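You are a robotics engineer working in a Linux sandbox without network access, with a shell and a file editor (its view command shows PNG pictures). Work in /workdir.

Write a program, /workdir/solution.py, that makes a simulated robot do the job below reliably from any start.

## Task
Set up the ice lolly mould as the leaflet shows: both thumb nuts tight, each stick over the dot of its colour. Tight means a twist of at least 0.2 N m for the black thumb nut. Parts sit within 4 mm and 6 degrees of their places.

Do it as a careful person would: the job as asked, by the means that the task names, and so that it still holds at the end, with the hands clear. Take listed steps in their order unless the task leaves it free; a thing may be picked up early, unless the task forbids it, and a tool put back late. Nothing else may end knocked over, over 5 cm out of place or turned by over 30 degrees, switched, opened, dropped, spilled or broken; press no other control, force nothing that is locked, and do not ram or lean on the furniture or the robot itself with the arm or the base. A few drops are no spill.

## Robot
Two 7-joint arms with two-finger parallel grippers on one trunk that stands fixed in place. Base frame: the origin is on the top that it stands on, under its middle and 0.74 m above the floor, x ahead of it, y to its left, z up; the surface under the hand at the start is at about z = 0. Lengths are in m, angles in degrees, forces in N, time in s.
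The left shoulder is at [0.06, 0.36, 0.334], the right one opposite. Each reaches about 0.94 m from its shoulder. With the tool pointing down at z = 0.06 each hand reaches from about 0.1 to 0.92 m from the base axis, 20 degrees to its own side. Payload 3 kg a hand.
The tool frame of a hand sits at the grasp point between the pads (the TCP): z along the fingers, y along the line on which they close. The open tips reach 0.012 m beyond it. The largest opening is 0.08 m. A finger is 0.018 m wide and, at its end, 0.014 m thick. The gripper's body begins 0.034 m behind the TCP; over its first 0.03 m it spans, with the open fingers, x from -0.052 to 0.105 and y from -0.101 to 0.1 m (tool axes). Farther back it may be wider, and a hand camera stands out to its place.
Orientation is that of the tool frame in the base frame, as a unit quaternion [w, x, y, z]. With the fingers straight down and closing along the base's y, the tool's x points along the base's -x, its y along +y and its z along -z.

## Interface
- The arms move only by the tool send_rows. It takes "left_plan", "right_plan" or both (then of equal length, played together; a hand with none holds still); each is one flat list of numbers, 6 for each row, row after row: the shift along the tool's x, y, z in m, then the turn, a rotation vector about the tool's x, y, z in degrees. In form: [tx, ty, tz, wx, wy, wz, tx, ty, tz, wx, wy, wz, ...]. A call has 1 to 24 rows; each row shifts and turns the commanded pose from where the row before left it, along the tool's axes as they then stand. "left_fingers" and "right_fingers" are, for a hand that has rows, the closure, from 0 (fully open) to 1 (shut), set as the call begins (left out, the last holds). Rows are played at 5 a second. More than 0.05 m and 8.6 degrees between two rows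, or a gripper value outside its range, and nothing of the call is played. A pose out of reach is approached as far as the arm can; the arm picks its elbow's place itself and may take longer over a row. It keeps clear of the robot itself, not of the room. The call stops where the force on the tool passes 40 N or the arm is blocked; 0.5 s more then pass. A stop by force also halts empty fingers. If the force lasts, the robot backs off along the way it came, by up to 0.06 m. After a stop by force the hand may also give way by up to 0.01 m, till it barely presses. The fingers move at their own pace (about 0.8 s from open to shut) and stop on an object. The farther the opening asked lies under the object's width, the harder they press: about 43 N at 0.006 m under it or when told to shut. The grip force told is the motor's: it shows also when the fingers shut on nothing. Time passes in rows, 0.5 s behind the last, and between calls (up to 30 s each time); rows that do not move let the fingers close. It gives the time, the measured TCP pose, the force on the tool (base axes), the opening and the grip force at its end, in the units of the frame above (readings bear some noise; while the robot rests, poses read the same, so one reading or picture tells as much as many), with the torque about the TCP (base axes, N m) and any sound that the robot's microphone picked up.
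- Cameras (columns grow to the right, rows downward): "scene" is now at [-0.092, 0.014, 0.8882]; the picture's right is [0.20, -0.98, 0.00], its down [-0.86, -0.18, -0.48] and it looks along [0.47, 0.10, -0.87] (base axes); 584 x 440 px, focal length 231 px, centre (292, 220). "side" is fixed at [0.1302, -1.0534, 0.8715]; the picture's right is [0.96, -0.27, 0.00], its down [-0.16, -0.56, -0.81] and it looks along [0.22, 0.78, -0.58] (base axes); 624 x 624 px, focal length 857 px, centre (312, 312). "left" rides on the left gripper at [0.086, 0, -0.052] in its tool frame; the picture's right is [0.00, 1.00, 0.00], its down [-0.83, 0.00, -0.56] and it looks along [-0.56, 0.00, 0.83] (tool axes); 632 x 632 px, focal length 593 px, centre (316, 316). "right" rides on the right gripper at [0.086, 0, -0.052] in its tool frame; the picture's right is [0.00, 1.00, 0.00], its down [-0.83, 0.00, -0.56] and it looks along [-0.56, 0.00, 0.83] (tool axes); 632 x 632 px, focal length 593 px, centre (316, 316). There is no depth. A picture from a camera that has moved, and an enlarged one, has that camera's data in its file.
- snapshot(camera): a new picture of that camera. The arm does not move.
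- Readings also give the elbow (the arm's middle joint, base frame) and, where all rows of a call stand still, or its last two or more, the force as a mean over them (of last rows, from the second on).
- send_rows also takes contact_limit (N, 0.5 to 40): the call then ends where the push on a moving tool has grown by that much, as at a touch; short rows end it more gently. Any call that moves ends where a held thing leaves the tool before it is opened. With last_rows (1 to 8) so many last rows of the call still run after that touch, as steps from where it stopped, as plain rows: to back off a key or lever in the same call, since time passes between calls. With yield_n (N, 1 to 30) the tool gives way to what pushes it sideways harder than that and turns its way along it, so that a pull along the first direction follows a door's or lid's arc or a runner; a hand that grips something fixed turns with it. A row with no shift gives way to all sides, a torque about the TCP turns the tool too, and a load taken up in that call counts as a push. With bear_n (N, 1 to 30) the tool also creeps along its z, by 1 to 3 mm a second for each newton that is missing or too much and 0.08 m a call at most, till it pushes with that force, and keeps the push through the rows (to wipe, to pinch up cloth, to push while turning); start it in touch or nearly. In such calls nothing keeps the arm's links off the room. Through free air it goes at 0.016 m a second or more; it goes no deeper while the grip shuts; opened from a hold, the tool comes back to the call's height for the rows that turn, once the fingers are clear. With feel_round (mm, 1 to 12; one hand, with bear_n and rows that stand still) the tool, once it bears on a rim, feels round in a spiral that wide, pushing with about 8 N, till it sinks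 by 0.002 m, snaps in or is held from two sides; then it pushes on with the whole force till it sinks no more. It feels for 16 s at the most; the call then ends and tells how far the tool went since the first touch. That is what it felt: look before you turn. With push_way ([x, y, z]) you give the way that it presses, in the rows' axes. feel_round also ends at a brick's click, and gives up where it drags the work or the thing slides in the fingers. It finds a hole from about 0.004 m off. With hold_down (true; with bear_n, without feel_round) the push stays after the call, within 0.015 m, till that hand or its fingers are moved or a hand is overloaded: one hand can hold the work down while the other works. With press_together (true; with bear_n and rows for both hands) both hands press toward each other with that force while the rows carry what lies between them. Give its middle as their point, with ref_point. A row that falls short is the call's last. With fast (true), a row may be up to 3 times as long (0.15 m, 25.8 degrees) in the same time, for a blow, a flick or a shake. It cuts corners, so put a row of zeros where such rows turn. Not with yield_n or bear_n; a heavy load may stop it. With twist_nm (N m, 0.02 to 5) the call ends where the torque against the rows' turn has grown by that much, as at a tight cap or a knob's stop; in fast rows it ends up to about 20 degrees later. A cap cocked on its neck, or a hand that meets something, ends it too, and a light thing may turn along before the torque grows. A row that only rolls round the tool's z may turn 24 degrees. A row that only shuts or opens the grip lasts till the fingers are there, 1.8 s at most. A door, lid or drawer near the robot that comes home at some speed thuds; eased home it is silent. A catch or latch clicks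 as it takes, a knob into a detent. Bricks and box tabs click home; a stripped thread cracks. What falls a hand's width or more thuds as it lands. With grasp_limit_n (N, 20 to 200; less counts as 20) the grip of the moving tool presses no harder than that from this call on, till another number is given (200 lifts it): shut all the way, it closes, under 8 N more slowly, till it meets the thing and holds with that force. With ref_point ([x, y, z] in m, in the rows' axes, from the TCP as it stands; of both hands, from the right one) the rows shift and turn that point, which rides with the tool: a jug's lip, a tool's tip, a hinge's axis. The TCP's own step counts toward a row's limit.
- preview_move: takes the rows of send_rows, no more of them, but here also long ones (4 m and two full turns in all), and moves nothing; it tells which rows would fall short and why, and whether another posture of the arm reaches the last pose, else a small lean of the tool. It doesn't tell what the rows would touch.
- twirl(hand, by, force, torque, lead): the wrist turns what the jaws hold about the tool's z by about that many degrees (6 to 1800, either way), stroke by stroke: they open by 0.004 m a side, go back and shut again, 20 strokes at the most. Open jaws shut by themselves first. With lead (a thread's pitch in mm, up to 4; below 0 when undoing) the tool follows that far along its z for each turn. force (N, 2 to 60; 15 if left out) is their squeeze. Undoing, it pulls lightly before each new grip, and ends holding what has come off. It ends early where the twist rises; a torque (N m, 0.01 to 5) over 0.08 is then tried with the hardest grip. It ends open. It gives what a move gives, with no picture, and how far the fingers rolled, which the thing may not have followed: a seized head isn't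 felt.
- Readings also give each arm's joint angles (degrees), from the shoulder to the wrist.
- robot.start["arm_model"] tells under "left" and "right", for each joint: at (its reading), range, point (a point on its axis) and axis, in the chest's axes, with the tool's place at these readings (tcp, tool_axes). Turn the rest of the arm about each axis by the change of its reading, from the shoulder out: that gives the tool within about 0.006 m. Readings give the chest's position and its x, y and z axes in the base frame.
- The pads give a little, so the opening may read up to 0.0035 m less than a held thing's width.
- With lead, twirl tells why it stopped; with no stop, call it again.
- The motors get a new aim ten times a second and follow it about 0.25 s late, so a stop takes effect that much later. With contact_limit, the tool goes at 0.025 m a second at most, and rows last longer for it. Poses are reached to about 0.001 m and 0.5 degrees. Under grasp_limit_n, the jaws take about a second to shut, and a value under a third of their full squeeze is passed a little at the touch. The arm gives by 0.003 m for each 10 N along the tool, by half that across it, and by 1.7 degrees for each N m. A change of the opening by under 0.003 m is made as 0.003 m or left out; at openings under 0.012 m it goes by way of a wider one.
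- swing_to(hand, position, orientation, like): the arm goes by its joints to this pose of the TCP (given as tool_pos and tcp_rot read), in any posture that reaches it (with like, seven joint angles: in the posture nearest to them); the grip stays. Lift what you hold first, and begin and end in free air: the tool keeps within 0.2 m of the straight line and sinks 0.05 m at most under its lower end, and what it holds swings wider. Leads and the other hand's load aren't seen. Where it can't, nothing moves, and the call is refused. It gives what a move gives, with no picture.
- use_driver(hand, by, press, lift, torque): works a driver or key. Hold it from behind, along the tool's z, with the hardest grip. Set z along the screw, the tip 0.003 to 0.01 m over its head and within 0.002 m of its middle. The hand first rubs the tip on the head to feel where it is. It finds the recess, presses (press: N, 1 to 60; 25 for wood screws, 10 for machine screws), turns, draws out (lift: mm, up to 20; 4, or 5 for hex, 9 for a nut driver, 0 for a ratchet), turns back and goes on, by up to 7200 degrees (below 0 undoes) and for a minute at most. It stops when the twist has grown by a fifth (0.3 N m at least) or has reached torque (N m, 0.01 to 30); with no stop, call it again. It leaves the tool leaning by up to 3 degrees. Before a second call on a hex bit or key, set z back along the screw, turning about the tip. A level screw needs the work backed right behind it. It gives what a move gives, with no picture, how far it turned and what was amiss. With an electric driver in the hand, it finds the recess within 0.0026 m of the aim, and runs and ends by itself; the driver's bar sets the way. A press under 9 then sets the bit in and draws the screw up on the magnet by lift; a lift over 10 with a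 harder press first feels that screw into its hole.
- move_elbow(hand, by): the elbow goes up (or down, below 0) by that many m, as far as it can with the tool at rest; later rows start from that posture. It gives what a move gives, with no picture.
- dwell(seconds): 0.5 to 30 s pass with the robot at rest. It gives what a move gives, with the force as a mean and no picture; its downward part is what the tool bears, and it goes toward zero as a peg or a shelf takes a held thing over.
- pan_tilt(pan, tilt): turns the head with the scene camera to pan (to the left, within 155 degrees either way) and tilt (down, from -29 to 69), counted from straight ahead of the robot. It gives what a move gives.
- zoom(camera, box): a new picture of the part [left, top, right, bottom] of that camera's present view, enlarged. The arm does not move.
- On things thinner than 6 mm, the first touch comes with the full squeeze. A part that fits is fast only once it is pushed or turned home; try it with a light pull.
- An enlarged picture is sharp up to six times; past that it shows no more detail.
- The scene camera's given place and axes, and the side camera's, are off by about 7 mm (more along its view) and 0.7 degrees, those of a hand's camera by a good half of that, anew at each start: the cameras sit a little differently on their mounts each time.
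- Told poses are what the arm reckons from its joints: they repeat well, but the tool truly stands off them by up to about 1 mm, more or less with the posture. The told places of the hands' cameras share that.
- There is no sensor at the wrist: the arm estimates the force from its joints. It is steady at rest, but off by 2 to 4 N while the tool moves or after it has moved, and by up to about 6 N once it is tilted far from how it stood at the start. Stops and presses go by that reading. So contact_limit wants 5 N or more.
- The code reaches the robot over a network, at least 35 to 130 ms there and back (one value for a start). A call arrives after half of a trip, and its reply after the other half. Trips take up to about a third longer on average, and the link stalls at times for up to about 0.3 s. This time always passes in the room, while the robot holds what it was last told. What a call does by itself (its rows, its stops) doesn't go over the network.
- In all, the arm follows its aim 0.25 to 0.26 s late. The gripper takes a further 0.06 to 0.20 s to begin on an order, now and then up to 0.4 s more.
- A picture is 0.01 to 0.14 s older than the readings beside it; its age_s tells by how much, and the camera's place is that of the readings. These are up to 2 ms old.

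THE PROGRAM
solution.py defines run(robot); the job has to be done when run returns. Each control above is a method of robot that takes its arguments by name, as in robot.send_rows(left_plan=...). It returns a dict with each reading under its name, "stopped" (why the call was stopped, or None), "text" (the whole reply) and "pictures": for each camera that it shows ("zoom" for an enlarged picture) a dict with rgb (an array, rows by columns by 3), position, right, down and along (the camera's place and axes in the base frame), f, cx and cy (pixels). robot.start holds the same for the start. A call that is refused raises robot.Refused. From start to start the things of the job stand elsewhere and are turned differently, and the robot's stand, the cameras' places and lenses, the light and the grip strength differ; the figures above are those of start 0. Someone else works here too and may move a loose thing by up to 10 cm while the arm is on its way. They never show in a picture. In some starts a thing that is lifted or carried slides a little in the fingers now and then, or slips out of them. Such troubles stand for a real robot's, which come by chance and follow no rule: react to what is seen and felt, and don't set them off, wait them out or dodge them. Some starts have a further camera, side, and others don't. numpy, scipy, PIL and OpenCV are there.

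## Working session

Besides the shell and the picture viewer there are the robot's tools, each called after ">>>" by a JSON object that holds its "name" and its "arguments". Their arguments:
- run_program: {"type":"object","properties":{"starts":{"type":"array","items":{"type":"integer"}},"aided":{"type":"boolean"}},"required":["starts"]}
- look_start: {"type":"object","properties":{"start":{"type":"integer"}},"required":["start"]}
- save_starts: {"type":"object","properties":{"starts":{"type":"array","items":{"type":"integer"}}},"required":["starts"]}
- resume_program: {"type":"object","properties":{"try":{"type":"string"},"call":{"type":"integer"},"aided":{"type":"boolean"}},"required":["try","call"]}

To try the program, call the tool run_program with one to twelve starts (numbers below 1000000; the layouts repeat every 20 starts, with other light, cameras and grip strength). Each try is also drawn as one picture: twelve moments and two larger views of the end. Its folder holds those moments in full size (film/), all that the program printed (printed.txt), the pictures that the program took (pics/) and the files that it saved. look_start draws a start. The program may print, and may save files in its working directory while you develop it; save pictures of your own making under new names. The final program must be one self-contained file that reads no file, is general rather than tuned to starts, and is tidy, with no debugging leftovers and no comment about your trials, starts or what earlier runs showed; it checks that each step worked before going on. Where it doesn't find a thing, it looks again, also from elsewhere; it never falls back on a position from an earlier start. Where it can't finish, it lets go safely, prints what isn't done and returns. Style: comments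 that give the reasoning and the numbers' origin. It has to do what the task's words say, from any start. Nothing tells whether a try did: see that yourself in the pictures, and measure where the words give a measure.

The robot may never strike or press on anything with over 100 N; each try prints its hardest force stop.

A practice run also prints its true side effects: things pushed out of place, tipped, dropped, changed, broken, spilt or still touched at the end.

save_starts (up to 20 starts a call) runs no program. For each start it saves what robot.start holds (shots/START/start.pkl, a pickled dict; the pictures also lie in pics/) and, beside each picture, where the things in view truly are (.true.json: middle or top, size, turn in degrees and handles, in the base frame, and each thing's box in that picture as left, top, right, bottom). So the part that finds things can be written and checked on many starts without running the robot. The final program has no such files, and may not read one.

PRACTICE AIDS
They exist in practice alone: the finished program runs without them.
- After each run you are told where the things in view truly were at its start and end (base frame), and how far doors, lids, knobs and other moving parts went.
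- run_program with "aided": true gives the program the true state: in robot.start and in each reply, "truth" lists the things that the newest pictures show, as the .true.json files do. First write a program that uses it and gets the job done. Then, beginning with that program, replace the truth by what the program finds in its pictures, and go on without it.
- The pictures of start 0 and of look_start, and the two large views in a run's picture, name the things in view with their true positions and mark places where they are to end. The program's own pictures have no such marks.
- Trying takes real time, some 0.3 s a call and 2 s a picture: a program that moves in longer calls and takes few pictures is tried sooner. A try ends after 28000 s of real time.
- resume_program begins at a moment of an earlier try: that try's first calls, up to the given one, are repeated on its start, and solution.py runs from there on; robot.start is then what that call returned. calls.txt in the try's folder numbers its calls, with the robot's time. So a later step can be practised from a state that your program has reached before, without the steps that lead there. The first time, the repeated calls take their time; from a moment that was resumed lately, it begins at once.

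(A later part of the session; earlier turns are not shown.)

```bash
cd /workdir && cat src/p1_parts.py src/p2_vision.py
```

```text
"""Set up the ice lolly mould: cups, guide bar, thumb nuts, then the sticks.

There is no depth picture, so every thing is located by fitting the edges of its
known shape to the pictures.  The fits are under a millimetre wide, less than the
error of the arm and of the cameras' mounts; a part is therefore measured in the
hand, in the same picture as the place where it goes, before it is lowered.
Lengths are in m, angles in degrees, poses are 4 x 4 matrices in the base frame.
"""
import itertools

import cv2
import numpy as np
from numpy.linalg import inv, norm
from scipy.spatial.transform import Rotation


# ---------------------------------------------------------------- geometry

def turn(axis, degrees):
    """Rotation matrices about axis 0, 1 or 2, one for each angle given."""
    a = np.radians(np.asarray(degrees, float))
    i, j = (axis + 1) % 3, (axis + 2) % 3
    R = np.zeros(a.shape + (3, 3))
    R[..., axis, axis] = 1
    R[..., i, i] = R[..., j, j] = np.cos(a)
    R[..., j, i], R[..., i, j] = np.sin(a), -np.sin(a)
    return R


def rigid(R, p):
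    T = np.eye(4)
    T[:3, :3], T[:3, 3] = R, p
    return T


def pose(x=0.0, y=0.0, z=0.0, yaw=0.0, pitch=0.0, roll=0.0):
    return rigid(turn(2, yaw) @ turn(1, pitch) @ turn(0, roll), (x, y, z))


def nudge(six):
    """The pose for a shift and a rotation vector."""
    return rigid(Rotation.from_rotvec(six[3:], degrees=True).as_matrix(), six[:3])


def rotvec(T):
    return Rotation.from_matrix(T[:3, :3]).as_rotvec(degrees=True)


def raised(T, dz):
    return pose(z=dz) @ T


def apply(T, points):
    return np.asarray(points) @ T[:3, :3].T + T[:3, 3]


def apart(A, B):
    """Distance and angle between two poses."""
    return norm(A[:3, 3] - B[:3, 3]), norm(rotvec(inv(A) @ B))


def near(A, B, distance, angle):
    d, a = apart(A, B)
    return d <= distance and a <= angle


def tilt(T):
    return np.degrees(np.arccos(np.clip(T[2, 2], -1, 1)))


def heading(T):
    return np.degrees(np.arctan2(T[1, 0], T[0, 0]))


def level(T, z):
    """The same pose set upright at a height."""
    return pose(T[0, 3], T[1, 3], z, heading(T))


def grid(*axes):
    return np.stack(np.meshgrid(*axes, indexing="ij"), -1).reshape(-1, len(axes))


def unit(v):
    return v / (norm(v, axis=-1, keepdims=True) + 1e-12)


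def ring(hx, hy, corner, z, x=0.0, y=0.0):
    """A level rectangle with round corners, anticlockwise; hx and hy are half sizes."""
    points = []
    for quarter, (sx, sy) in enumerate([(1, 1), (-1, 1), (-1, -1), (1, -1)]):
        for a in np.radians(90 * quarter + np.linspace(0, 90, 6)):
            points.append((x + sx * (hx - corner) + corner * np.cos(a),
                           y + sy * (hy - corner) + corner * np.sin(a), z))
    return np.array(points)


def prism(hx, hy, corner, bottom, top, x=0.0, y=0.0, bevel=0.0):
    """The corners of an upright convex solid."""
    levels = [(0, bottom + bevel), (0, top - bevel)]
    if bevel:
        levels += [(bevel, bottom), (bevel, top)]
    return np.vstack([ring(hx - less, hy - less, max(corner - less, 0), z, x, y)
                      for less, z in levels])


def along(loop, spacing):
    """Evenly spaced points on a closed polygon, and its direction at each."""
    steps = np.roll(loop, -1, 0) - loop
    ends = np.cumsum(norm(steps, axis=1))
    count = max(12, int(ends[-1] / spacing))
    at = (np.arange(count) + 0.5) / count * ends[-1]
    side = np.searchsorted(ends, at)
    way = unit(steps[side])
    return loop[side] + steps[side] - way * (ends[side] - at)[:, None], way


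def skin(solid, spacing):
    """Points all over the box around a solid, for the checks of clearance."""
    low, high = solid.min(0), solid.max(0)
    p = grid(*(np.linspace(a, b, int(np.ceil((b - a) / spacing)) + 1) for a, b in zip(low, high)))
    return p[(np.isclose(p, low) | np.isclose(p, high)).any(1)]


# ---------------------------------------------------------------- the things
# All sizes are those of the product, measured in calibrated close pictures.

class Shape:
    """A kind of thing.

    key: the picture channel (see View.key) in which it stands out.
    solids: convex pieces; with outlined, their silhouette counts as an edge.
    rims: further edges, on faces that look up.  Seen from above, a rim has the
    high side of the key on its left, so holes run clockwise.
    """

    def __init__(self, name, key, solids, rims=(), outlined=True, spacing=0.008):
        self.name, self.key, self.solids = name, key, solids
        self.rims, self.outlined = rims, outlined
        self.corners = np.vstack(solids)
        self.skin = np.vstack([skin(solid, spacing) for solid in solids])
        self.depth = -self.corners[:, 2].min()      # from the origin down to its foot


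class Thing:
    def __init__(self, shape, where):
        self.shape, self.pose = shape, where
        self.seat = None        # index of its pocket, stud or slot, once it is there

    def solids(self):
        return [apply(self.pose, solid) for solid in self.shape.solids]


PLACES = 0.036 * (np.arange(6) - 2.5)       # pockets, slots and dots along the frame
STUDS = (-0.126, 0.126)
DECK_Z, RIM_Z, BAR_Z, STUD_Z = 0.072, 0.091, 0.099, 0.111      # tops, over the table
DOT_Y, DOT_Z = 0.040, 0.057
BOARD_Z = 0.020                             # thickness of the tray and the cup holder
COLOURS = ("pink", "yellow", "green")       # in the leaflet's order, steps 5 to 7

# Origin on the table under its middle, x along its length.
FRAME = Shape(
    "frame", "any",
    [prism(0.14, 0.04, 0, 0, DECK_Z)]
    + [prism(0.009, 0.009, 0.009, DECK_Z, RIM_Z, x) for x in STUDS]
    + [prism(0.004, 0.004, 0.004, RIM_Z, STUD_Z, x) for x in STUDS]
    + [prism(0.016, 0.06, 0, 0, 0.005, x) for x in (-0.124, 0.124)],
    [ring(0.1399, 0.0399, 0, DECK_Z)]
    + [ring(0.0124, 0.0233, 0.004, DECK_Z, x)[::-1] for x in PLACES],
    outlined=False, spacing=0.01)

# The parts have their origin in the middle of their top.
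CUP_SOLIDS = [prism(0.0115, 0.0225, 0.008, -0.016, 0),
              prism(0.0145, 0.0255, 0.009, -0.019, -0.016),
              np.vstack([ring(0.0115, 0.0225, 0.008, -0.019), ring(0.008, 0.018, 0.006, -0.082)])]
CUP_MOUTH = ring(0.0104, 0.0214, 0.007, 0)
CUP = Shape("cup", "dark", CUP_SOLIDS, [CUP_MOUTH], outlined=False)
BAR = Shape(
    "guide bar", "blue", [prism(0.14, 0.015, 0.004, -0.008, 0)],
    [ring(0.002, 0.0056, 0, 0, x)[::-1] for x in PLACES]
    + [ring(0.0045, 0.0045, 0.0045, 0, x)[::-1] for x in STUDS])
NUT = Shape("thumb nut", "dark", [prism(0.0132, 0.0132, 0.0132, -0.015, 0)])
HANDLE = 0.042              # from a stick's top to the underside of its collar
STICKS = {colour: Shape(colour + " stick", colour,
                        [prism(0.003, 0.007, 0.002, -0.040, 0, bevel=0.001),
                         prism(0.0055, 0.012, 0.001, -HANDLE, -0.038, bevel=0.0005),
                         prism(0.0012, 0.005, 0.0005, -0.102, -0.040)])
          for colour in COLOURS}

COUNTS = {CUP: 6, BAR: 1, NUT: 2, **{stick: 2 for stick in STICKS.values()}}

TRAY = Shape("tray", "any", [prism(0.135, 0.15, 0.012, -BOARD_Z, 0)],
             [ring(0.135, 0.15, 0.012, 0)], outlined=False, spacing=0.012)
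TRAY_SLOTS = list(itertools.product((-0.095, -0.035, 0.025), (0.02, 0.10)))
HOLDER = Shape("cup holder", "blue", [prism(0.135, 0.15, 0.012, -BOARD_Z, 0)], spacing=0.012)

# A board that leans back, as a stair of thin slabs; origin under its front edge.
LEAFLET = Shape(
    "leaflet", "any",
    [np.array([(x, y, z) for y in (-0.21, 0.21) for z in (0.265 * t, 0.265 * (t + 0.1))
               for x in (z * 0.193 / 0.265, 0.2)]) for t in np.arange(10) / 10],
    [np.array([(0, 0.21, 0.003), (0, -0.21, 0.003), (0.19, -0.21, 0.265), (0.19, 0.21, 0.265)])],
    outlined=False, spacing=0.03)


# ---------------------------------------------------------------- seeing

# Each key is high on its own colour and about zero or less on grey and on the others.
KEYS = {"dark": lambda r, g, b: -(r + g + b) / 3,
        "pink": lambda r, g, b: r - g,
        "yellow": lambda r, g, b: np.minimum(r, g) - b,
        "green": lambda r, g, b: g - np.maximum(r, b),
        "blue": lambda r, g, b: b - r}
# The share of a pixel's brightness that the key reaches on that colour, taken half
# way between the part itself and the beige table under a colour cast.
PURITY = {"pink": 0.38, "yellow": 0.45, "green": 0.2, "blue": 0.25}
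# A step of the key (of 255) that is surely an edge and not grain.  Bare steel on
# the table ("any": all three colours, either way round) is the faintest.
STEP = {"any": 8, "dark": 20, "pink": 15, "yellow": 15, "green": 10, "blue": 10}


def pick(image, uv):
    """Bilinear samples of an image at a 2-d array of pixel positions."""
    uv = uv.astype(np.float32)
    values = cv2.remap(image, uv[..., 0], uv[..., 1], cv2.INTER_LINEAR,
                       borderMode=cv2.BORDER_REPLICATE)
    return values.reshape(uv.shape[:2] + (-1,))


def within(uv, polygon, margin=0.0):
    """Which pixels lie in an anticlockwise convex polygon grown by the margin."""
    way = unit(np.roll(polygon, -1, 0) - polygon)
    inward = way[:, ::-1] * (1, -1)
    return (uv @ inward.T - (polygon * inward).sum(1) >= -margin).all(-1)


class View:
    """A picture, with the camera's pose; for a hand camera also the hand's state."""

    def __init__(self, picture, arm=None):
        self.rgb = cv2.GaussianBlur(np.asarray(picture["rgb"], np.float32), (0, 0), 0.7)
        self.f = picture["f"]
        self.centre = np.array([picture["cx"], picture["cy"]]) - 0.5     # to array indices
        self.size = np.array(self.rgb.shape[1::-1])
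        axes = np.stack([picture["right"], picture["down"], picture["along"]], 1)
        self.told = rigid(Rotation.from_matrix(axes).as_matrix(), picture["position"])
        self.arm, self.keys, self.fingers = arm, {"any": self.rgb}, []
        if arm:
            # The picture's axes have a digit more than the tool's quaternion.
            self.tool = rigid((self.told @ inv(MOUNT))[:3, :3], arm.tool[:3, 3])
            self.fingers = [apply(self.tool, solid) for solid in finger_solids(arm.gap)]

    @property
    def camera(self):
        return self.tool @ self.arm.mount if self.arm else self.told

    def key(self, name):
        if name not in self.keys:
            self.keys[name] = KEYS[name](*cv2.split(self.rgb))
        return self.keys[name]

    def project(self, points):
        c = apply(inv(self.camera), points)
        return self.centre + self.f * c[..., :2] / np.maximum(c[..., 2:], 0.005)

    def shows(self, uv):
        return ((uv > 3) & (uv < self.size - 4)).all(-1)

    def hull(self, points):
        """Indices of the points on the silhouette, anticlockwise as seen."""
        rays = apply(inv(self.camera), points)
        ahead = unit(unit(rays).mean(0))       # a plane that has them all in front
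        right = unit(np.cross((0, 1, 0), ahead))
        flat = rays @ np.stack([right, np.cross(ahead, right)], 1) / (rays @ ahead)[:, None]
        return cv2.convexHull(flat.astype(np.float32), clockwise=True, returnPoints=False)[:, 0]

    def covered(self, points, solids, margin):
        """Which points are in line with one of the solids, grown by margin pixels."""
        eye = self.camera[:3, 3]
        rays = unit(points - eye)
        hit = np.zeros(points.shape[:-1], bool)
        for solid in solids:
            cone = solid[self.hull(solid)] - eye
            walls = unit(np.cross(np.roll(cone, -1, 0), cone))
            hit |= (rays @ walls.T > -margin / self.f).all(-1)
        return hit

    def colours(self, points):
        """The colours at those of the points that the picture shows."""
        uv = self.project(points)
        seen = self.shows(uv) & ~self.covered(points, self.fingers, 3)
        return pick(self.rgb, uv[None])[0][seen]

    def share(self, points, colour):
        """The share of all the points that are seen to have this colour."""
        rgb = self.colours(points)
        return np.sum(KEYS[colour](*rgb.T) > PURITY[colour] * (rgb.max(1) + 10)) / len(points)

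    def edges(self, shape, where, blockers=()):
        """Points (in the thing's own frame) and directions of the edges on show."""
        eye = apply(inv(where), self.camera[:3, 3])
        spacing = 5 * norm(eye) / self.f        # about five pixels
        found = [along(rim, spacing) for rim in shape.rims if eye[2] > rim[0, 2]]
        solids = [apply(where, solid) for solid in shape.solids] if shape.outlined else []
        for i, solid in enumerate(solids):
            points, ways = along(shape.solids[i][self.hull(solid)], spacing)
            free = ~self.covered(apply(where, points), solids[:i] + solids[i + 1:], 2)
            found.append((points[free], ways[free]))
        if not found:
            return np.zeros((2, 0, 3))
        points, ways = map(np.vstack, zip(*found))
        world = apply(where, points)
        seen = self.shows(self.project(world)) & ~self.covered(world, [*self.fingers, *blockers], 4)
        return points[seen], ways[seen]

    def normals(self, where, points, ways):
        """Pixel positions of edge points, and the directions to their high side."""
        uv = self.project(apply(where, points))
        way = unit(self.project(apply(where, points + 1e-4 * ways)) - uv)
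        return uv, way[:, ::-1] * (1, -1)

    def steps(self, key, uv, normals, reach):
        """The key's step over two pixels, at each half pixel across each edge."""
        at = np.arange(-reach - 1.5, reach + 1.6, 0.5)
        profile = pick(self.key(key), uv[:, None] + normals[:, None] * at[:, None])
        step = profile[:, 4:] - profile[:, :-4]
        return at[2:-2], norm(step, axis=2) if key == "any" else step[..., 0]

    def snap(self, key, uv, normals, reach):
        """How far across each edge the picture has it, and whether it has one."""
        at, step = self.steps(key, uv, normals, reach)
        before, here, after = step[:, :-2], step[:, 1:-1], step[:, 2:]
        peaks = (here >= before) & (here > after) & (here > STEP[key])
        # Nearness counts for more than strength: highlights run beside many edges.
        merit = peaks * np.sqrt(np.abs(here)) * np.exp(-(at[1:-1] / reach) ** 2)
        best = np.arange(len(uv)), merit.argmax(1)
        a, b, c = before[best], here[best], after[best]
        return at[1:-1][best[1]] + 0.25 * (a - c) / np.minimum(a - 2 * b + c, -1e-3), peaks[best]

    def slide(self, key, uv, normals, reach):
        """The shift of all the edges together that lays most of them on edges."""
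        at, step = self.steps(key, uv, normals, 1.5 * reach)
        strength = np.tanh(step / (2 * STEP[key])).clip(0).astype(np.float32)
        strength = cv2.blur(cv2.dilate(strength, np.ones((1, 5))), (5, 1))
        span = np.linspace(-reach, reach, 2 * int(min(reach, 20)) + 1)
        shifts = grid(span, span)
        index = np.rint((shifts @ normals.T - at[0]) * 2).astype(int)
        merit = strength[np.arange(len(uv)), index].mean(1)
        return shifts[np.argmax(merit - 0.05 * norm(shifts, axis=1) / reach)]


def settle(shape, views, place, slack, reach, blockers=()):
    """Find the numbers for which place(numbers) lays the shape's edges on the pictures'.

    slack is how far each number may be expected to stray from zero, reach how many
    pixels the edges may be off.  Also returns the share of the edges that were found.
    """
    slack = np.asarray(slack, float)
    x = np.zeros(len(slack))
    for stage, span in enumerate((8, 6, 4, 3, 2, 2)):
        where, marks, wanted = place(x * slack), [], 0
        if stage in (0, 2):
            edges = [view.edges(shape, where, blockers) for view in views]
        for view, (points, ways) in zip(views, edges):
            if len(points) < 8:
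                continue
            uv, normals = view.normals(where, points, ways)
            if stage == 0:
                uv = uv + view.slide(shape.key, uv, normals, reach)
            across, seen = view.snap(shape.key, uv, normals, span)
            marks.append((view, points[seen], normals[seen], ((uv * normals).sum(1) + across)[seen]))
            wanted += len(points)
        if sum(len(mark[1]) for mark in marks) < 8:
            return place(0 * slack), 0.0

        def misses(x):
            where = place(x * slack)
            return np.concatenate([(view.project(apply(where, points)) * normals).sum(1) - aim
                                   for view, points, normals, aim in marks])

        for _ in range(3):
            miss = misses(x)
            J = np.stack([(misses(x + 1e-3 * e) - miss) / 1e-3 for e in np.eye(len(x))], 1)
            # Stray edges are weighted down.  Neighbouring points err alike, so a
            # picture counts as 100 readings of one pixel's error at the most.
            weight = min(1, 100 * len(marks) / len(miss)) / (1 + (3 * miss / span) ** 2)
            x -= np.linalg.solve(J.T * weight @ J + np.eye(len(x)), J.T * weight @ miss + x)
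    return place(x * slack), np.sum(np.abs(misses(x)) < 1.5) / wanted


def fit(shape, guess, views, slack, reach=15, blockers=()):
    """The pose near the guess that fits the views; slack is along the thing's own axes."""
    return settle(shape, views, lambda six: guess @ nudge(six), slack, reach, blockers)


def scan(view, shape, rest, yaws, count, blockers=(), around=None):
    """Search a picture for a thing that rests in the pose rest, shifted and turned.

    The picture is redrawn as a map at the thing's height, where its edges keep
    their size.  around: (x, y, half width) of the part to search, else the bench.
    Returns up to count poses, the likeliest first.
    """
    loops = [apply(rest, rim) for rim in shape.rims if rest[2, 2] > 0.5]
    hulls = [apply(rest, solid) for solid in shape.solids if shape.outlined]
    hulls = [h[cv2.convexHull(h[:, :2].astype(np.float32), returnPoints=False)[:, 0]] for h in hulls]
    extent = norm(np.vstack(loops + hulls)[:, :2], axis=1).max()
    cell = 0.001 if extent < 0.12 else 0.002
    marks = [along(loop, 3 * cell) for loop in loops]
    for i, hull in enumerate(hulls):
        points, ways = along(hull, 4 * cell)
        free = np.ones(len(points), bool)
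        for other in hulls[:i] + hulls[i + 1:]:
            free &= ~within(points[:, :2], other[::-1, :2])
        marks.append((points[free], ways[free]))
    points, ways = map(np.vstack, zip(*marks))
    height = points[:, 2].mean()

    low, high = np.array(BENCH)
    eye = view.camera[:3, 3]
    corners = (np.array([(0, 0), (0, 1), (1, 0), (1, 1)]) * view.size - view.centre) / view.f
    rays = np.c_[corners, np.ones(4)] @ view.camera[:3, :3].T
    if (rays[:, 2] < 0).all():
        foot = eye[:2] + rays[:, :2] * (height - eye[2]) / rays[:, 2:]
        low, high = np.maximum(low, foot.min(0)), np.minimum(high, foot.max(0))
    if around is not None:
        low = np.maximum(low, np.array(around[:2]) - around[2])
        high = np.minimum(high, np.array(around[:2]) + around[2])
    nx, ny = ((high - low) / cell).astype(int)
    if min(nx, ny) < 1:
        return []
    pad = int(extent / cell) + 2
    gx, gy = np.meshgrid(np.arange(-pad, nx + pad), np.arange(-pad, ny + pad), indexing="ij")
    uv = view.project(np.stack([low[0] + cell * gx, low[1] + cell * gy, height + 0 * gx], -1))
    valid = np.zeros(view.size[::-1], np.float32)
    valid[3:-3, 3:-3] = 1
    for solid in [*view.fingers, *blockers]:
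        if apply(inv(view.camera), solid)[:, 2].min() > 0.01:
            cv2.fillConvexPoly(valid, view.project(solid[view.hull(solid)]).astype(np.int32), 0)
    valid = pick(valid, uv)[..., 0] > 0.99

    # One map of edge strength for each of 16 directions.  An edge that runs the
    # wrong way counts against a match, so that print and clutter score nothing.
    slopes = np.stack(np.gradient(pick(view.key(shape.key), uv), axis=(0, 1)), -1)
    steepest = norm(slopes, axis=-1).argmax(-1)[..., None, None]
    slope = np.take_along_axis(slopes, steepest, 2)[:, :, 0]
    strength, facing = np.tanh(1.5 * norm(slope, axis=-1) / STEP[shape.key]) * valid, unit(slope)
    maps = []
    for a in np.arange(16) * np.pi / 8:
        c = facing @ np.float32([np.cos(a), np.sin(a)])
        c = np.abs(c) if shape.key == "any" else c.clip(0)
        maps.append(cv2.blur(cv2.dilate(strength * (1.3 * c ** 4 - 0.3), np.ones((2, 2))), (2, 2),
                             anchor=(0, 0)))
    best, best_yaw = np.zeros((2, nx, ny), np.float32)
    for yaw in yaws:
        cells = np.rint(points @ turn(2, yaw)[:2].T / cell).astype(int) + pad
        inward = np.degrees(np.arctan2(ways[:, 1], ways[:, 0])) + 90 + yaw
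        total = np.zeros((nx, ny), np.float32)
        for (i, j), k in zip(cells, np.rint(inward / 22.5).astype(int) % 16):
            total += maps[k][i:i + nx, j:j + ny]
        best_yaw[total > best] = yaw
        best = np.maximum(best, total)
    found = []
    while len(found) < count and best.max() > 0.25 * len(points):
        i, j = np.unravel_index(best.argmax(), best.shape)
        found.append(pose(low[0] + cell * i, low[1] + cell * j, 0, best_yaw[i, j]) @ rest)
        cv2.circle(best, (int(j), int(i)), int(0.018 / cell), 0, -1)
    return found
```

```bash
cd /workdir && cat src/p3_arm.py src/p4_plan.py
```

```text
# ---------------------------------------------------------------- the arms

BENCH = ((-0.05, -0.9), (0.70, 0.9))    # from the arms' feet to the trunking on the wall
DOWN = pose(pitch=180)                  # the tool with its fingers straight down
# The hand camera as drawn: 0.0864 m out, 0.052 m back, leaning in by 34.2 degrees.
LEAN = 34.22
MOUNT = pose(0.0864, 0, -0.052, pitch=-LEAN) @ pose(yaw=90)
# Shoulder to elbow to wrist to TCP with all joints at zero, from arm_model's points.
UPPER_ARM, FOREARM = np.array([0.0825, 0, 0.316]), np.array([-0.0825, 0, 0.384])
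WRIST = np.array([-0.088, 0, 0.207])
OPEN = 0.08


class Trouble(Exception):
    """A step did not work out; it may be tried again after a new look."""


def finger_solids(gap):
    """The fingers as the hand camera sees them, in the tool's frame."""
    return [np.array([(x, side * (gap / 2 + y), z) for x in (-0.0105, 0.0105)
                      for y, z in ((0, 0.013), (0.016, 0.013), (0, -0.034), (0.034, -0.034))])
            for side in (-1, 1)]


def hand_boxes(gap):
    """Low and high corners of boxes around the hand, in the tool's frame."""
    g = gap / 2
    return np.array([
        ((-0.009, g, -0.010), (0.009, g + 0.015, 0.012)),           # finger tips
        ((-0.009, -g - 0.015, -0.010), (0.009, -g, 0.012)),
        ((-0.011, g, -0.034), (0.011, g + 0.026, -0.010)),          # finger roots
        ((-0.011, -g - 0.026, -0.034), (0.011, -g, -0.010)),
        ((-0.023, -0.102, -0.070), (0.023, 0.102, -0.034)),         # palm
        ((-0.032, -0.102, -0.100), (0.032, 0.102, -0.070)),
        ((-0.052, -0.025, -0.125), (0.118, 0.025, -0.042)),         # camera and its clamp
        ((-0.047, -0.095, -0.160), (0.047, 0.095, -0.100))])        # last link


def balls(a, b, radius):
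    """Balls (x, y, z, radius) that fill a rod from a to b."""
    count = int(norm(np.subtract(b, a)) / 0.03) + 2
    return np.c_[np.linspace(a, b, count), np.full(count, radius)]


# The head's mast leans back from a bracket on a round foot between the arms.
MAST = np.vstack([balls((0, 0, 0.11), (-0.16, 0, 0.85), 0.025),
                  balls((-0.08, 0, 0.08), (0.04, 0, 0.08), 0.036),
                  balls((0, 0, 0.01), (0, 0, 0.04), 0.055)])


class Arm:
    def __init__(self, robot, readings, side):
        self.robot, self.readings, self.side = robot, readings, side
        model = robot.start["arm_model"][side]
        self.shoulder = np.add(robot.start["chest position"], model["point"][0])
        self.low, self.high = np.array(model["range"], float).T
        self.out = 1 if side == "left" else -1
        # The left arm is the right one's mirror image: its rolling joints count backwards.
        self.signs = np.where(np.arange(7) % 2, 1, -self.out)
        self.mount = MOUNT
        self.aim = self.tool        # the commanded pose, from which rows count
        self.held = self.grasp = self.width = None      # grasp: the tool in held's frame
        # Out to its own side and high, where it hides nothing and hinders nothing.
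        self.rest = self.signs * (60 * self.out, -20, 0, 125, 0, 75, 0)

    def read(self, name):
        return np.array(self.readings[f"{self.side}_{name}"], float)

    @property
    def tool(self):
        return rigid(Rotation.from_quat(np.roll(self.read("tcp_rot"), -1)).as_matrix(),
                     self.read("tool_pos"))

    @property
    def joints(self):
        return self.read("joint angles")

    @property
    def gap(self):
        return float(self.read("finger_gap"))

    def forward(self, joints):
        """The tool's pose at these joint angles, and balls that fill the moving links."""
        q = joints * self.signs
        R = turn(2, q[0]) @ turn(1, q[1]) @ turn(2, q[2])
        elbow = self.shoulder + R @ UPPER_ARM
        R = R @ turn(1, q[3])
        wrist, elbow_axis = elbow + R @ FOREARM, R[:, 1]
        R = R @ turn(2, q[4]) @ turn(1, q[5])
        tool = rigid(R @ turn(2, q[6]), wrist + R @ WRIST)
        return tool, np.vstack([balls(elbow - 0.05 * elbow_axis, elbow + 0.05 * elbow_axis, 0.065),
                                balls(elbow, wrist, 0.07),
                                balls(wrist - 0.055 * R[:, 1], wrist + 0.055 * R[:, 1], 0.055),
                                balls(*apply(tool, [(0, 0, -0.17), (0, 0, -0.25)]), 0.05)])

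    def postures(self, tool):
        """All joint angles that reach a pose, in closed form for each angle of joint 7."""
        q7 = np.arange(self.low[6], self.high[6], 1.5) * self.signs[6]
        R6 = tool[:3, :3] @ turn(2, -q7)
        span = tool[:3, 3] - R6 @ WRIST - self.shoulder
        with np.errstate(invalid="ignore"):
            # The span from shoulder to wrist sets the elbow by the law of cosines.
            bend = np.arccos(((span ** 2).sum(1) - UPPER_ARM @ UPPER_ARM - FOREARM @ FOREARM)
                             / (2 * norm(UPPER_ARM) * norm(FOREARM)))
            q4 = np.degrees(bend + np.arctan2(*UPPER_ARM[::2]) - np.arctan2(*FOREARM[::2]))
            # Joints 5 and 6 turn that span as the hand sees it into the forearm's.
            u = turn(1, -q4) @ UPPER_ARM + FOREARM
            v = np.einsum("nji,nj->ni", R6, span)
            first = np.arcsin(-v[:, 1] / u[:, 0])
            found = []
            for q5 in (first, np.pi - first):
                q6 = np.arctan2(u[:, 0] * np.cos(q5), u[:, 2]) - np.arctan2(v[:, 0], v[:, 2])
                q5, q6 = np.degrees([q5, q6])
                R = R6 @ turn(1, -q6) @ turn(2, -q5) @ turn(1, -q4)
                q1, q2, q3 = np.degrees([np.arctan2(R[:, 1, 2], R[:, 0, 2]), np.arccos(R[:, 2, 2]),
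                                         np.arctan2(R[:, 2, 1], -R[:, 2, 0])])
                found += [np.stack([q1, q2, q3, q4, q5, q6, q7], 1),
                          np.stack([q1 + 180, -q2, q3 + 180, q4, q5, q6, q7], 1)]
            q = np.vstack(found) * self.signs
            q[:, :6] = (q[:, :6] + 180) % 360 - 180
        return q[np.isfinite(q).all(1)]

    def strain(self, q):
        """How awkward postures are: near a joint's end, stretched, or twisted."""
        room = np.minimum(q - self.low, self.high - q)
        room[..., 3] = np.minimum(room[..., 3], q[..., 3] - 30)     # straight at 27 degrees
        room[..., 5] = np.minimum(room[..., 5], q[..., 5] + 5)      # wrist singular at 0
        cost = (((16 - room).clip(0) / 8) ** 2).sum(-1)
        cost += (q[..., 2] / 70) ** 2 + (q[..., 4] / 110) ** 2
        return np.where(room.min(-1) > 5, cost, np.inf)

    def column(self):
        """Balls that fill the arm's foot and shoulder."""
        return balls(self.shoulder * (1, 1, 0), self.shoulder, 0.075)

    def body(self, joints):
        """Balls that fill the whole arm in a posture."""
        q = joints * self.signs
        R = turn(2, q[0]) @ turn(1, q[1])
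        tool, links = self.forward(joints)
        return np.vstack([self.column(), links,
                          balls(self.shoulder - 0.07 * R[:, 1], self.shoulder + 0.07 * R[:, 1], 0.065),
                          balls(self.shoulder, self.shoulder + R @ turn(2, q[2]) @ UPPER_ARM, 0.07),
                          balls(*apply(tool, [(0, 0, -0.07), (0, 0, -0.1)]), 0.11)])

    def call(self, control, **arguments):
        """Send a control and keep its readings.  Notices a part that has gone."""
        try:
            reply = getattr(self.robot, control)(**arguments)
        except self.robot.Refused as refusal:
            raise Trouble(f"{control} was refused: {refusal}") from None
        self.readings.update(reply)
        if self.held and self.gap < 0.5 * self.width:
            self.aim = self.tool
            raise Trouble(f"the {self.held.shape.name} slipped out of the fingers")
        return reply

    def rows(self, start, end, count):
        """Equal rows along the straight line between two poses."""
        step = rotvec(inv(start) @ end) / count
        shift = (end[:3, 3] - start[:3, 3]) / count
        R, spin = start[:3, :3], Rotation.from_rotvec(step, degrees=True).as_matrix()
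        rows = []
        for _ in range(count):
            rows += [*map(float, shift @ R), *map(float, step)]
            R = R @ spin
        return rows

    def can_go(self, *poses):
        """Whether the robot itself finds these straight moves in reach."""
        path = [self.aim, *poses]
        rows = sum((self.rows(a, b, 4) for a, b in zip(path, poses)), [])
        return "fall short" not in self.robot.preview_move(**{f"{self.side}_plan": rows})["text"]

    def line(self, goal, speed=0.15, touch=None):
        """Go straight to a pose.  With touch (N), stop at a contact and return False."""
        distance, angle = apart(self.aim, goal)
        left = int(max(1, np.ceil(distance / (0.2 * speed)), np.ceil(angle / 7)))   # 0.2 s a row
        limit = {"contact_limit": touch} if touch else {}
        while left:
            start, count = self.aim, min(left, 24)
            rows = self.rows(start, goal, left)[:6 * count]
            reply = self.call("send_rows", **{f"{self.side}_plan": rows}, **limit)
            for row in np.reshape(rows, (-1, 6)):
                self.aim = self.aim @ nudge(row)
            left -= count
            if touch and reply["stopped"] and "as much as was asked" in reply["stopped"]:
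                # The commanded pose stays on the line, as far along as the tool got.
                way = goal[:3, 3] - start[:3, 3]
                done = np.clip((self.tool - start)[:3, 3] @ way / (way @ way + 1e-12), 0, 1)
                self.aim = start @ nudge(done * np.array(self.rows(start, goal, 1)))
                return False
            if reply["stopped"] or not near(self.tool, self.aim, 0.008, 3):
                self.aim = self.tool
                raise Trouble(f"the {self.side} arm fell short: {reply['stopped']}")
        return True

    def swing(self, joints):
        """Go by the joints to a posture."""
        goal = self.forward(joints)[0]
        quaternion = np.roll(Rotation.from_matrix(goal[:3, :3]).as_quat(), 1)
        reply = self.call("swing_to", hand=self.side, position=goal[:3, 3].tolist(),
                          orientation=quaternion.tolist(), like=[*map(float, joints)])
        self.aim = goal
        if reply["stopped"] or not near(self.tool, goal, 0.008, 3):
            self.aim = self.tool
            raise Trouble(f"the {self.side} arm fell short: {reply['stopped']}")

    def fingers(self, gap, force=200):
        """Drive the fingers to an opening; 200 N stands for no limit."""
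        self.call("send_rows", grasp_limit_n=force,
                  **{f"{self.side}_plan": [0.0] * 6,
                     f"{self.side}_fingers": float(np.clip(1 - gap / OPEN, 0, 1))})

    def look(self):
        # A picture is older than its readings, so let the arm come to rest first.
        self.call("send_rows", **{f"{self.side}_plan": [0.0] * 6})
        return View(self.robot.snapshot(camera=self.side)["pictures"][self.side], self)


# ---------------------------------------------------------------- planning moves

class Bench:
    """What stands where, and how the arms get about without touching it."""

    def __init__(self, robot):
        self.robot = robot
        readings = dict(robot.start)
        self.arms = [Arm(robot, readings, side) for side in ("left", "right")]
        self.things = []
        # What of the robot stands still while one arm works.  The controller wants
        # about 0.01 m between its own links.
        self.still = {arm: np.vstack([MAST, self.other(arm).body(self.other(arm).rest)])
                      + (0, 0, 0, 0.01) for arm in self.arms}

    def other(self, arm):
        return self.arms[arm is self.arms[0]]

    def all(self, *shapes):
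        return [thing for thing in self.things if thing.shape in shapes]

    def clutter(self, but=()):
        """Points on everything that the hand must not touch."""
        but = [*but, *(arm.held for arm in self.arms)]
        return np.vstack([np.zeros((0, 3))] + [apply(thing.pose, thing.shape.skin)
                                               for thing in self.things if thing not in but])

    def hand_room(self, arm, tool, gap, clutter):
        """The hand's least distance from things, table, wall and the rest of the robot."""
        boxes = hand_boxes(gap)
        corners = apply(tool, [c for box in boxes for c in itertools.product(*box.T)])
        close = ((clutter > corners.min(0) - 0.03) & (clutter < corners.max(0) + 0.03)).all(1)
        spots = np.vstack([self.still[arm], arm.column() + (0, 0, 0, 0.01),
                           np.c_[clutter[close], np.zeros(close.sum())]])
        p = apply(inv(tool), spots[:, :3])[:, None]
        outside = np.maximum(boxes[:, 0] - p, p - boxes[:, 1]).clip(0)
        return min((norm(outside, axis=2) - spots[:, 3:]).min(), corners[:, 2].min(),
                   BENCH[1][0] - corners[:, 0].max(), 0.03)

    def link_room(self, arm, joints, clutter):
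        """The same for the arm's links, with the other arm at rest."""
        links = arm.forward(joints)[1]
        high = clutter[clutter[:, 2] > links[:, 2].min() - 0.12]
        spots = np.vstack([self.still[arm], np.c_[high, np.zeros(len(high))]])
        gaps = norm(links[:, None, :3] - spots[:, :3], axis=2) - links[:, 3:] - spots[:, 3]
        return min(gaps.min(), (links[:, 2] - links[:, 3]).min(),
                   BENCH[1][0] - (links[:, 0] + links[:, 3]).max())

    def reach(self, arm, poses, gap, clutter):
        """The cost of going straight through these poses, and the posture to begin in."""
        room = min(self.hand_room(arm, tool, gap, clutter) for tool in poses)
        if room < 0.0004:
            return np.inf, None
        chain, cost = [], None
        for tool in poses:
            q = arm.postures(tool)
            strain = arm.strain(q)
            q, strain = q[strain < 8], strain[strain < 8]
            if not len(q):
                return np.inf, None
            if chain:       # the arm takes the nearest posture; a jump means there is none
                jumps = np.abs(chain[-1][:, None] - q).max(2)
                q, strain = q[jumps.argmin(1)], strain[jumps.argmin(1)]
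                strain = np.maximum(cost, strain + ((jumps.min(1) - 25).clip(0) / 10) ** 2)
            chain.append(q)
            cost = strain
        best = np.inf, None
        for i in np.argsort(cost)[::2]:
            if cost[i] > min(best[0] - 0.1, 8):
                break
            links = min(self.link_room(arm, q[i], clutter) for q in (chain[0], chain[-1]))
            total = cost[i] + (max(0, 0.04 - links) / 0.02) ** 2
            if links > 0.005 and total < best[0]:
                best = total, chain[0][i]
        return best

    def travel(self, arm, joints):
        """Swing to a posture, by way of a higher one if the direct way is not clear."""
        idle = self.other(arm)
        if np.abs(idle.joints - idle.rest)[[0, 1, 3]].max() > 15 and joints is not arm.rest:
            self.travel(idle, idle.rest)
        clutter = self.clutter()
        start = arm.joints

        def room(a, b):
            least, ends = 1.0, [arm.forward(q)[0][:3, 3] for q in (a, b)]
            for t in np.linspace(0, 1, 14)[1:-1]:
                q = a + t * (b - a)
                tool = arm.forward(q)[0]
                # swing_to's own bounds, 0.2 m off the line and 0.05 m down, with a margin
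                if (norm(tool[:3, 3] - (1 - t) * ends[0] - t * ends[1]) > 0.16
                        or tool[2, 3] < min(ends[0][2], ends[1][2]) - 0.04):
                    least = min(least, 0.004)
                least = min(least, self.hand_room(arm, tool, arm.gap, clutter),
                            self.link_room(arm, q, clutter))
                if arm.held:
                    p = apply(arm.grasp @ inv(tool), clutter)
                    box = arm.held.shape.corners
                    least = min(least, norm(np.maximum(box.min(0) - p, p - box.max(0)).clip(0),
                                            axis=1).min())
            return least

        # Leaning the shoulder back lifts the hand; bending the elbow draws it in.
        middle = (start + joints) / 2
        vias = [middle + (0, -lift, 0, bend, 0, lift - bend, 0) for lift, bend in
                ((0, 0), (15, 0), (20, 20), (30, 0), (15, -15), (40, 25), (30, -20))]
        vias += [via * (1, 1, 0, 1, 0, 1, 1) for via in vias]
        routes = []
        for route in [[joints]] + [[via.clip(arm.low + 8, arm.high - 8), joints] for via in vias]:
            routes.append((min(map(room, [start] + route, route)), route))
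            if routes[-1][0] > 0.025:
                break
        least, route = max(routes, key=lambda entry: entry[0])
        if least < 0.003:
            raise Trouble(f"the {arm.side} arm has no clear way")
        for q in route:
            arm.swing(q)

    def go(self, arm, tool):
        """Swing the tool to a pose in free air; False if it is out of reach."""
        joints = self.reach(arm, [tool], arm.gap, self.clutter())[1]
        if joints is not None:
            self.travel(arm, joints)
        return joints is not None

    def draw_back(self, arm):
        """Straight up and away from the wall, which a swing's arc could meet."""
        x, y, z = arm.aim[:3, 3]
        arm.line(pose(min(0, 0.48 - x), 0, max(0, 0.36 - z)) @ arm.aim, speed=0.2)


def facing(point, yaw, pitch, distance):
    """The tool pose whose camera looks at a point from that far."""
    R = (pose(yaw=yaw) @ DOWN @ pose(pitch=pitch))[:3, :3]
    return rigid(R, point - R @ apply(MOUNT, (0, 0, distance)))
```

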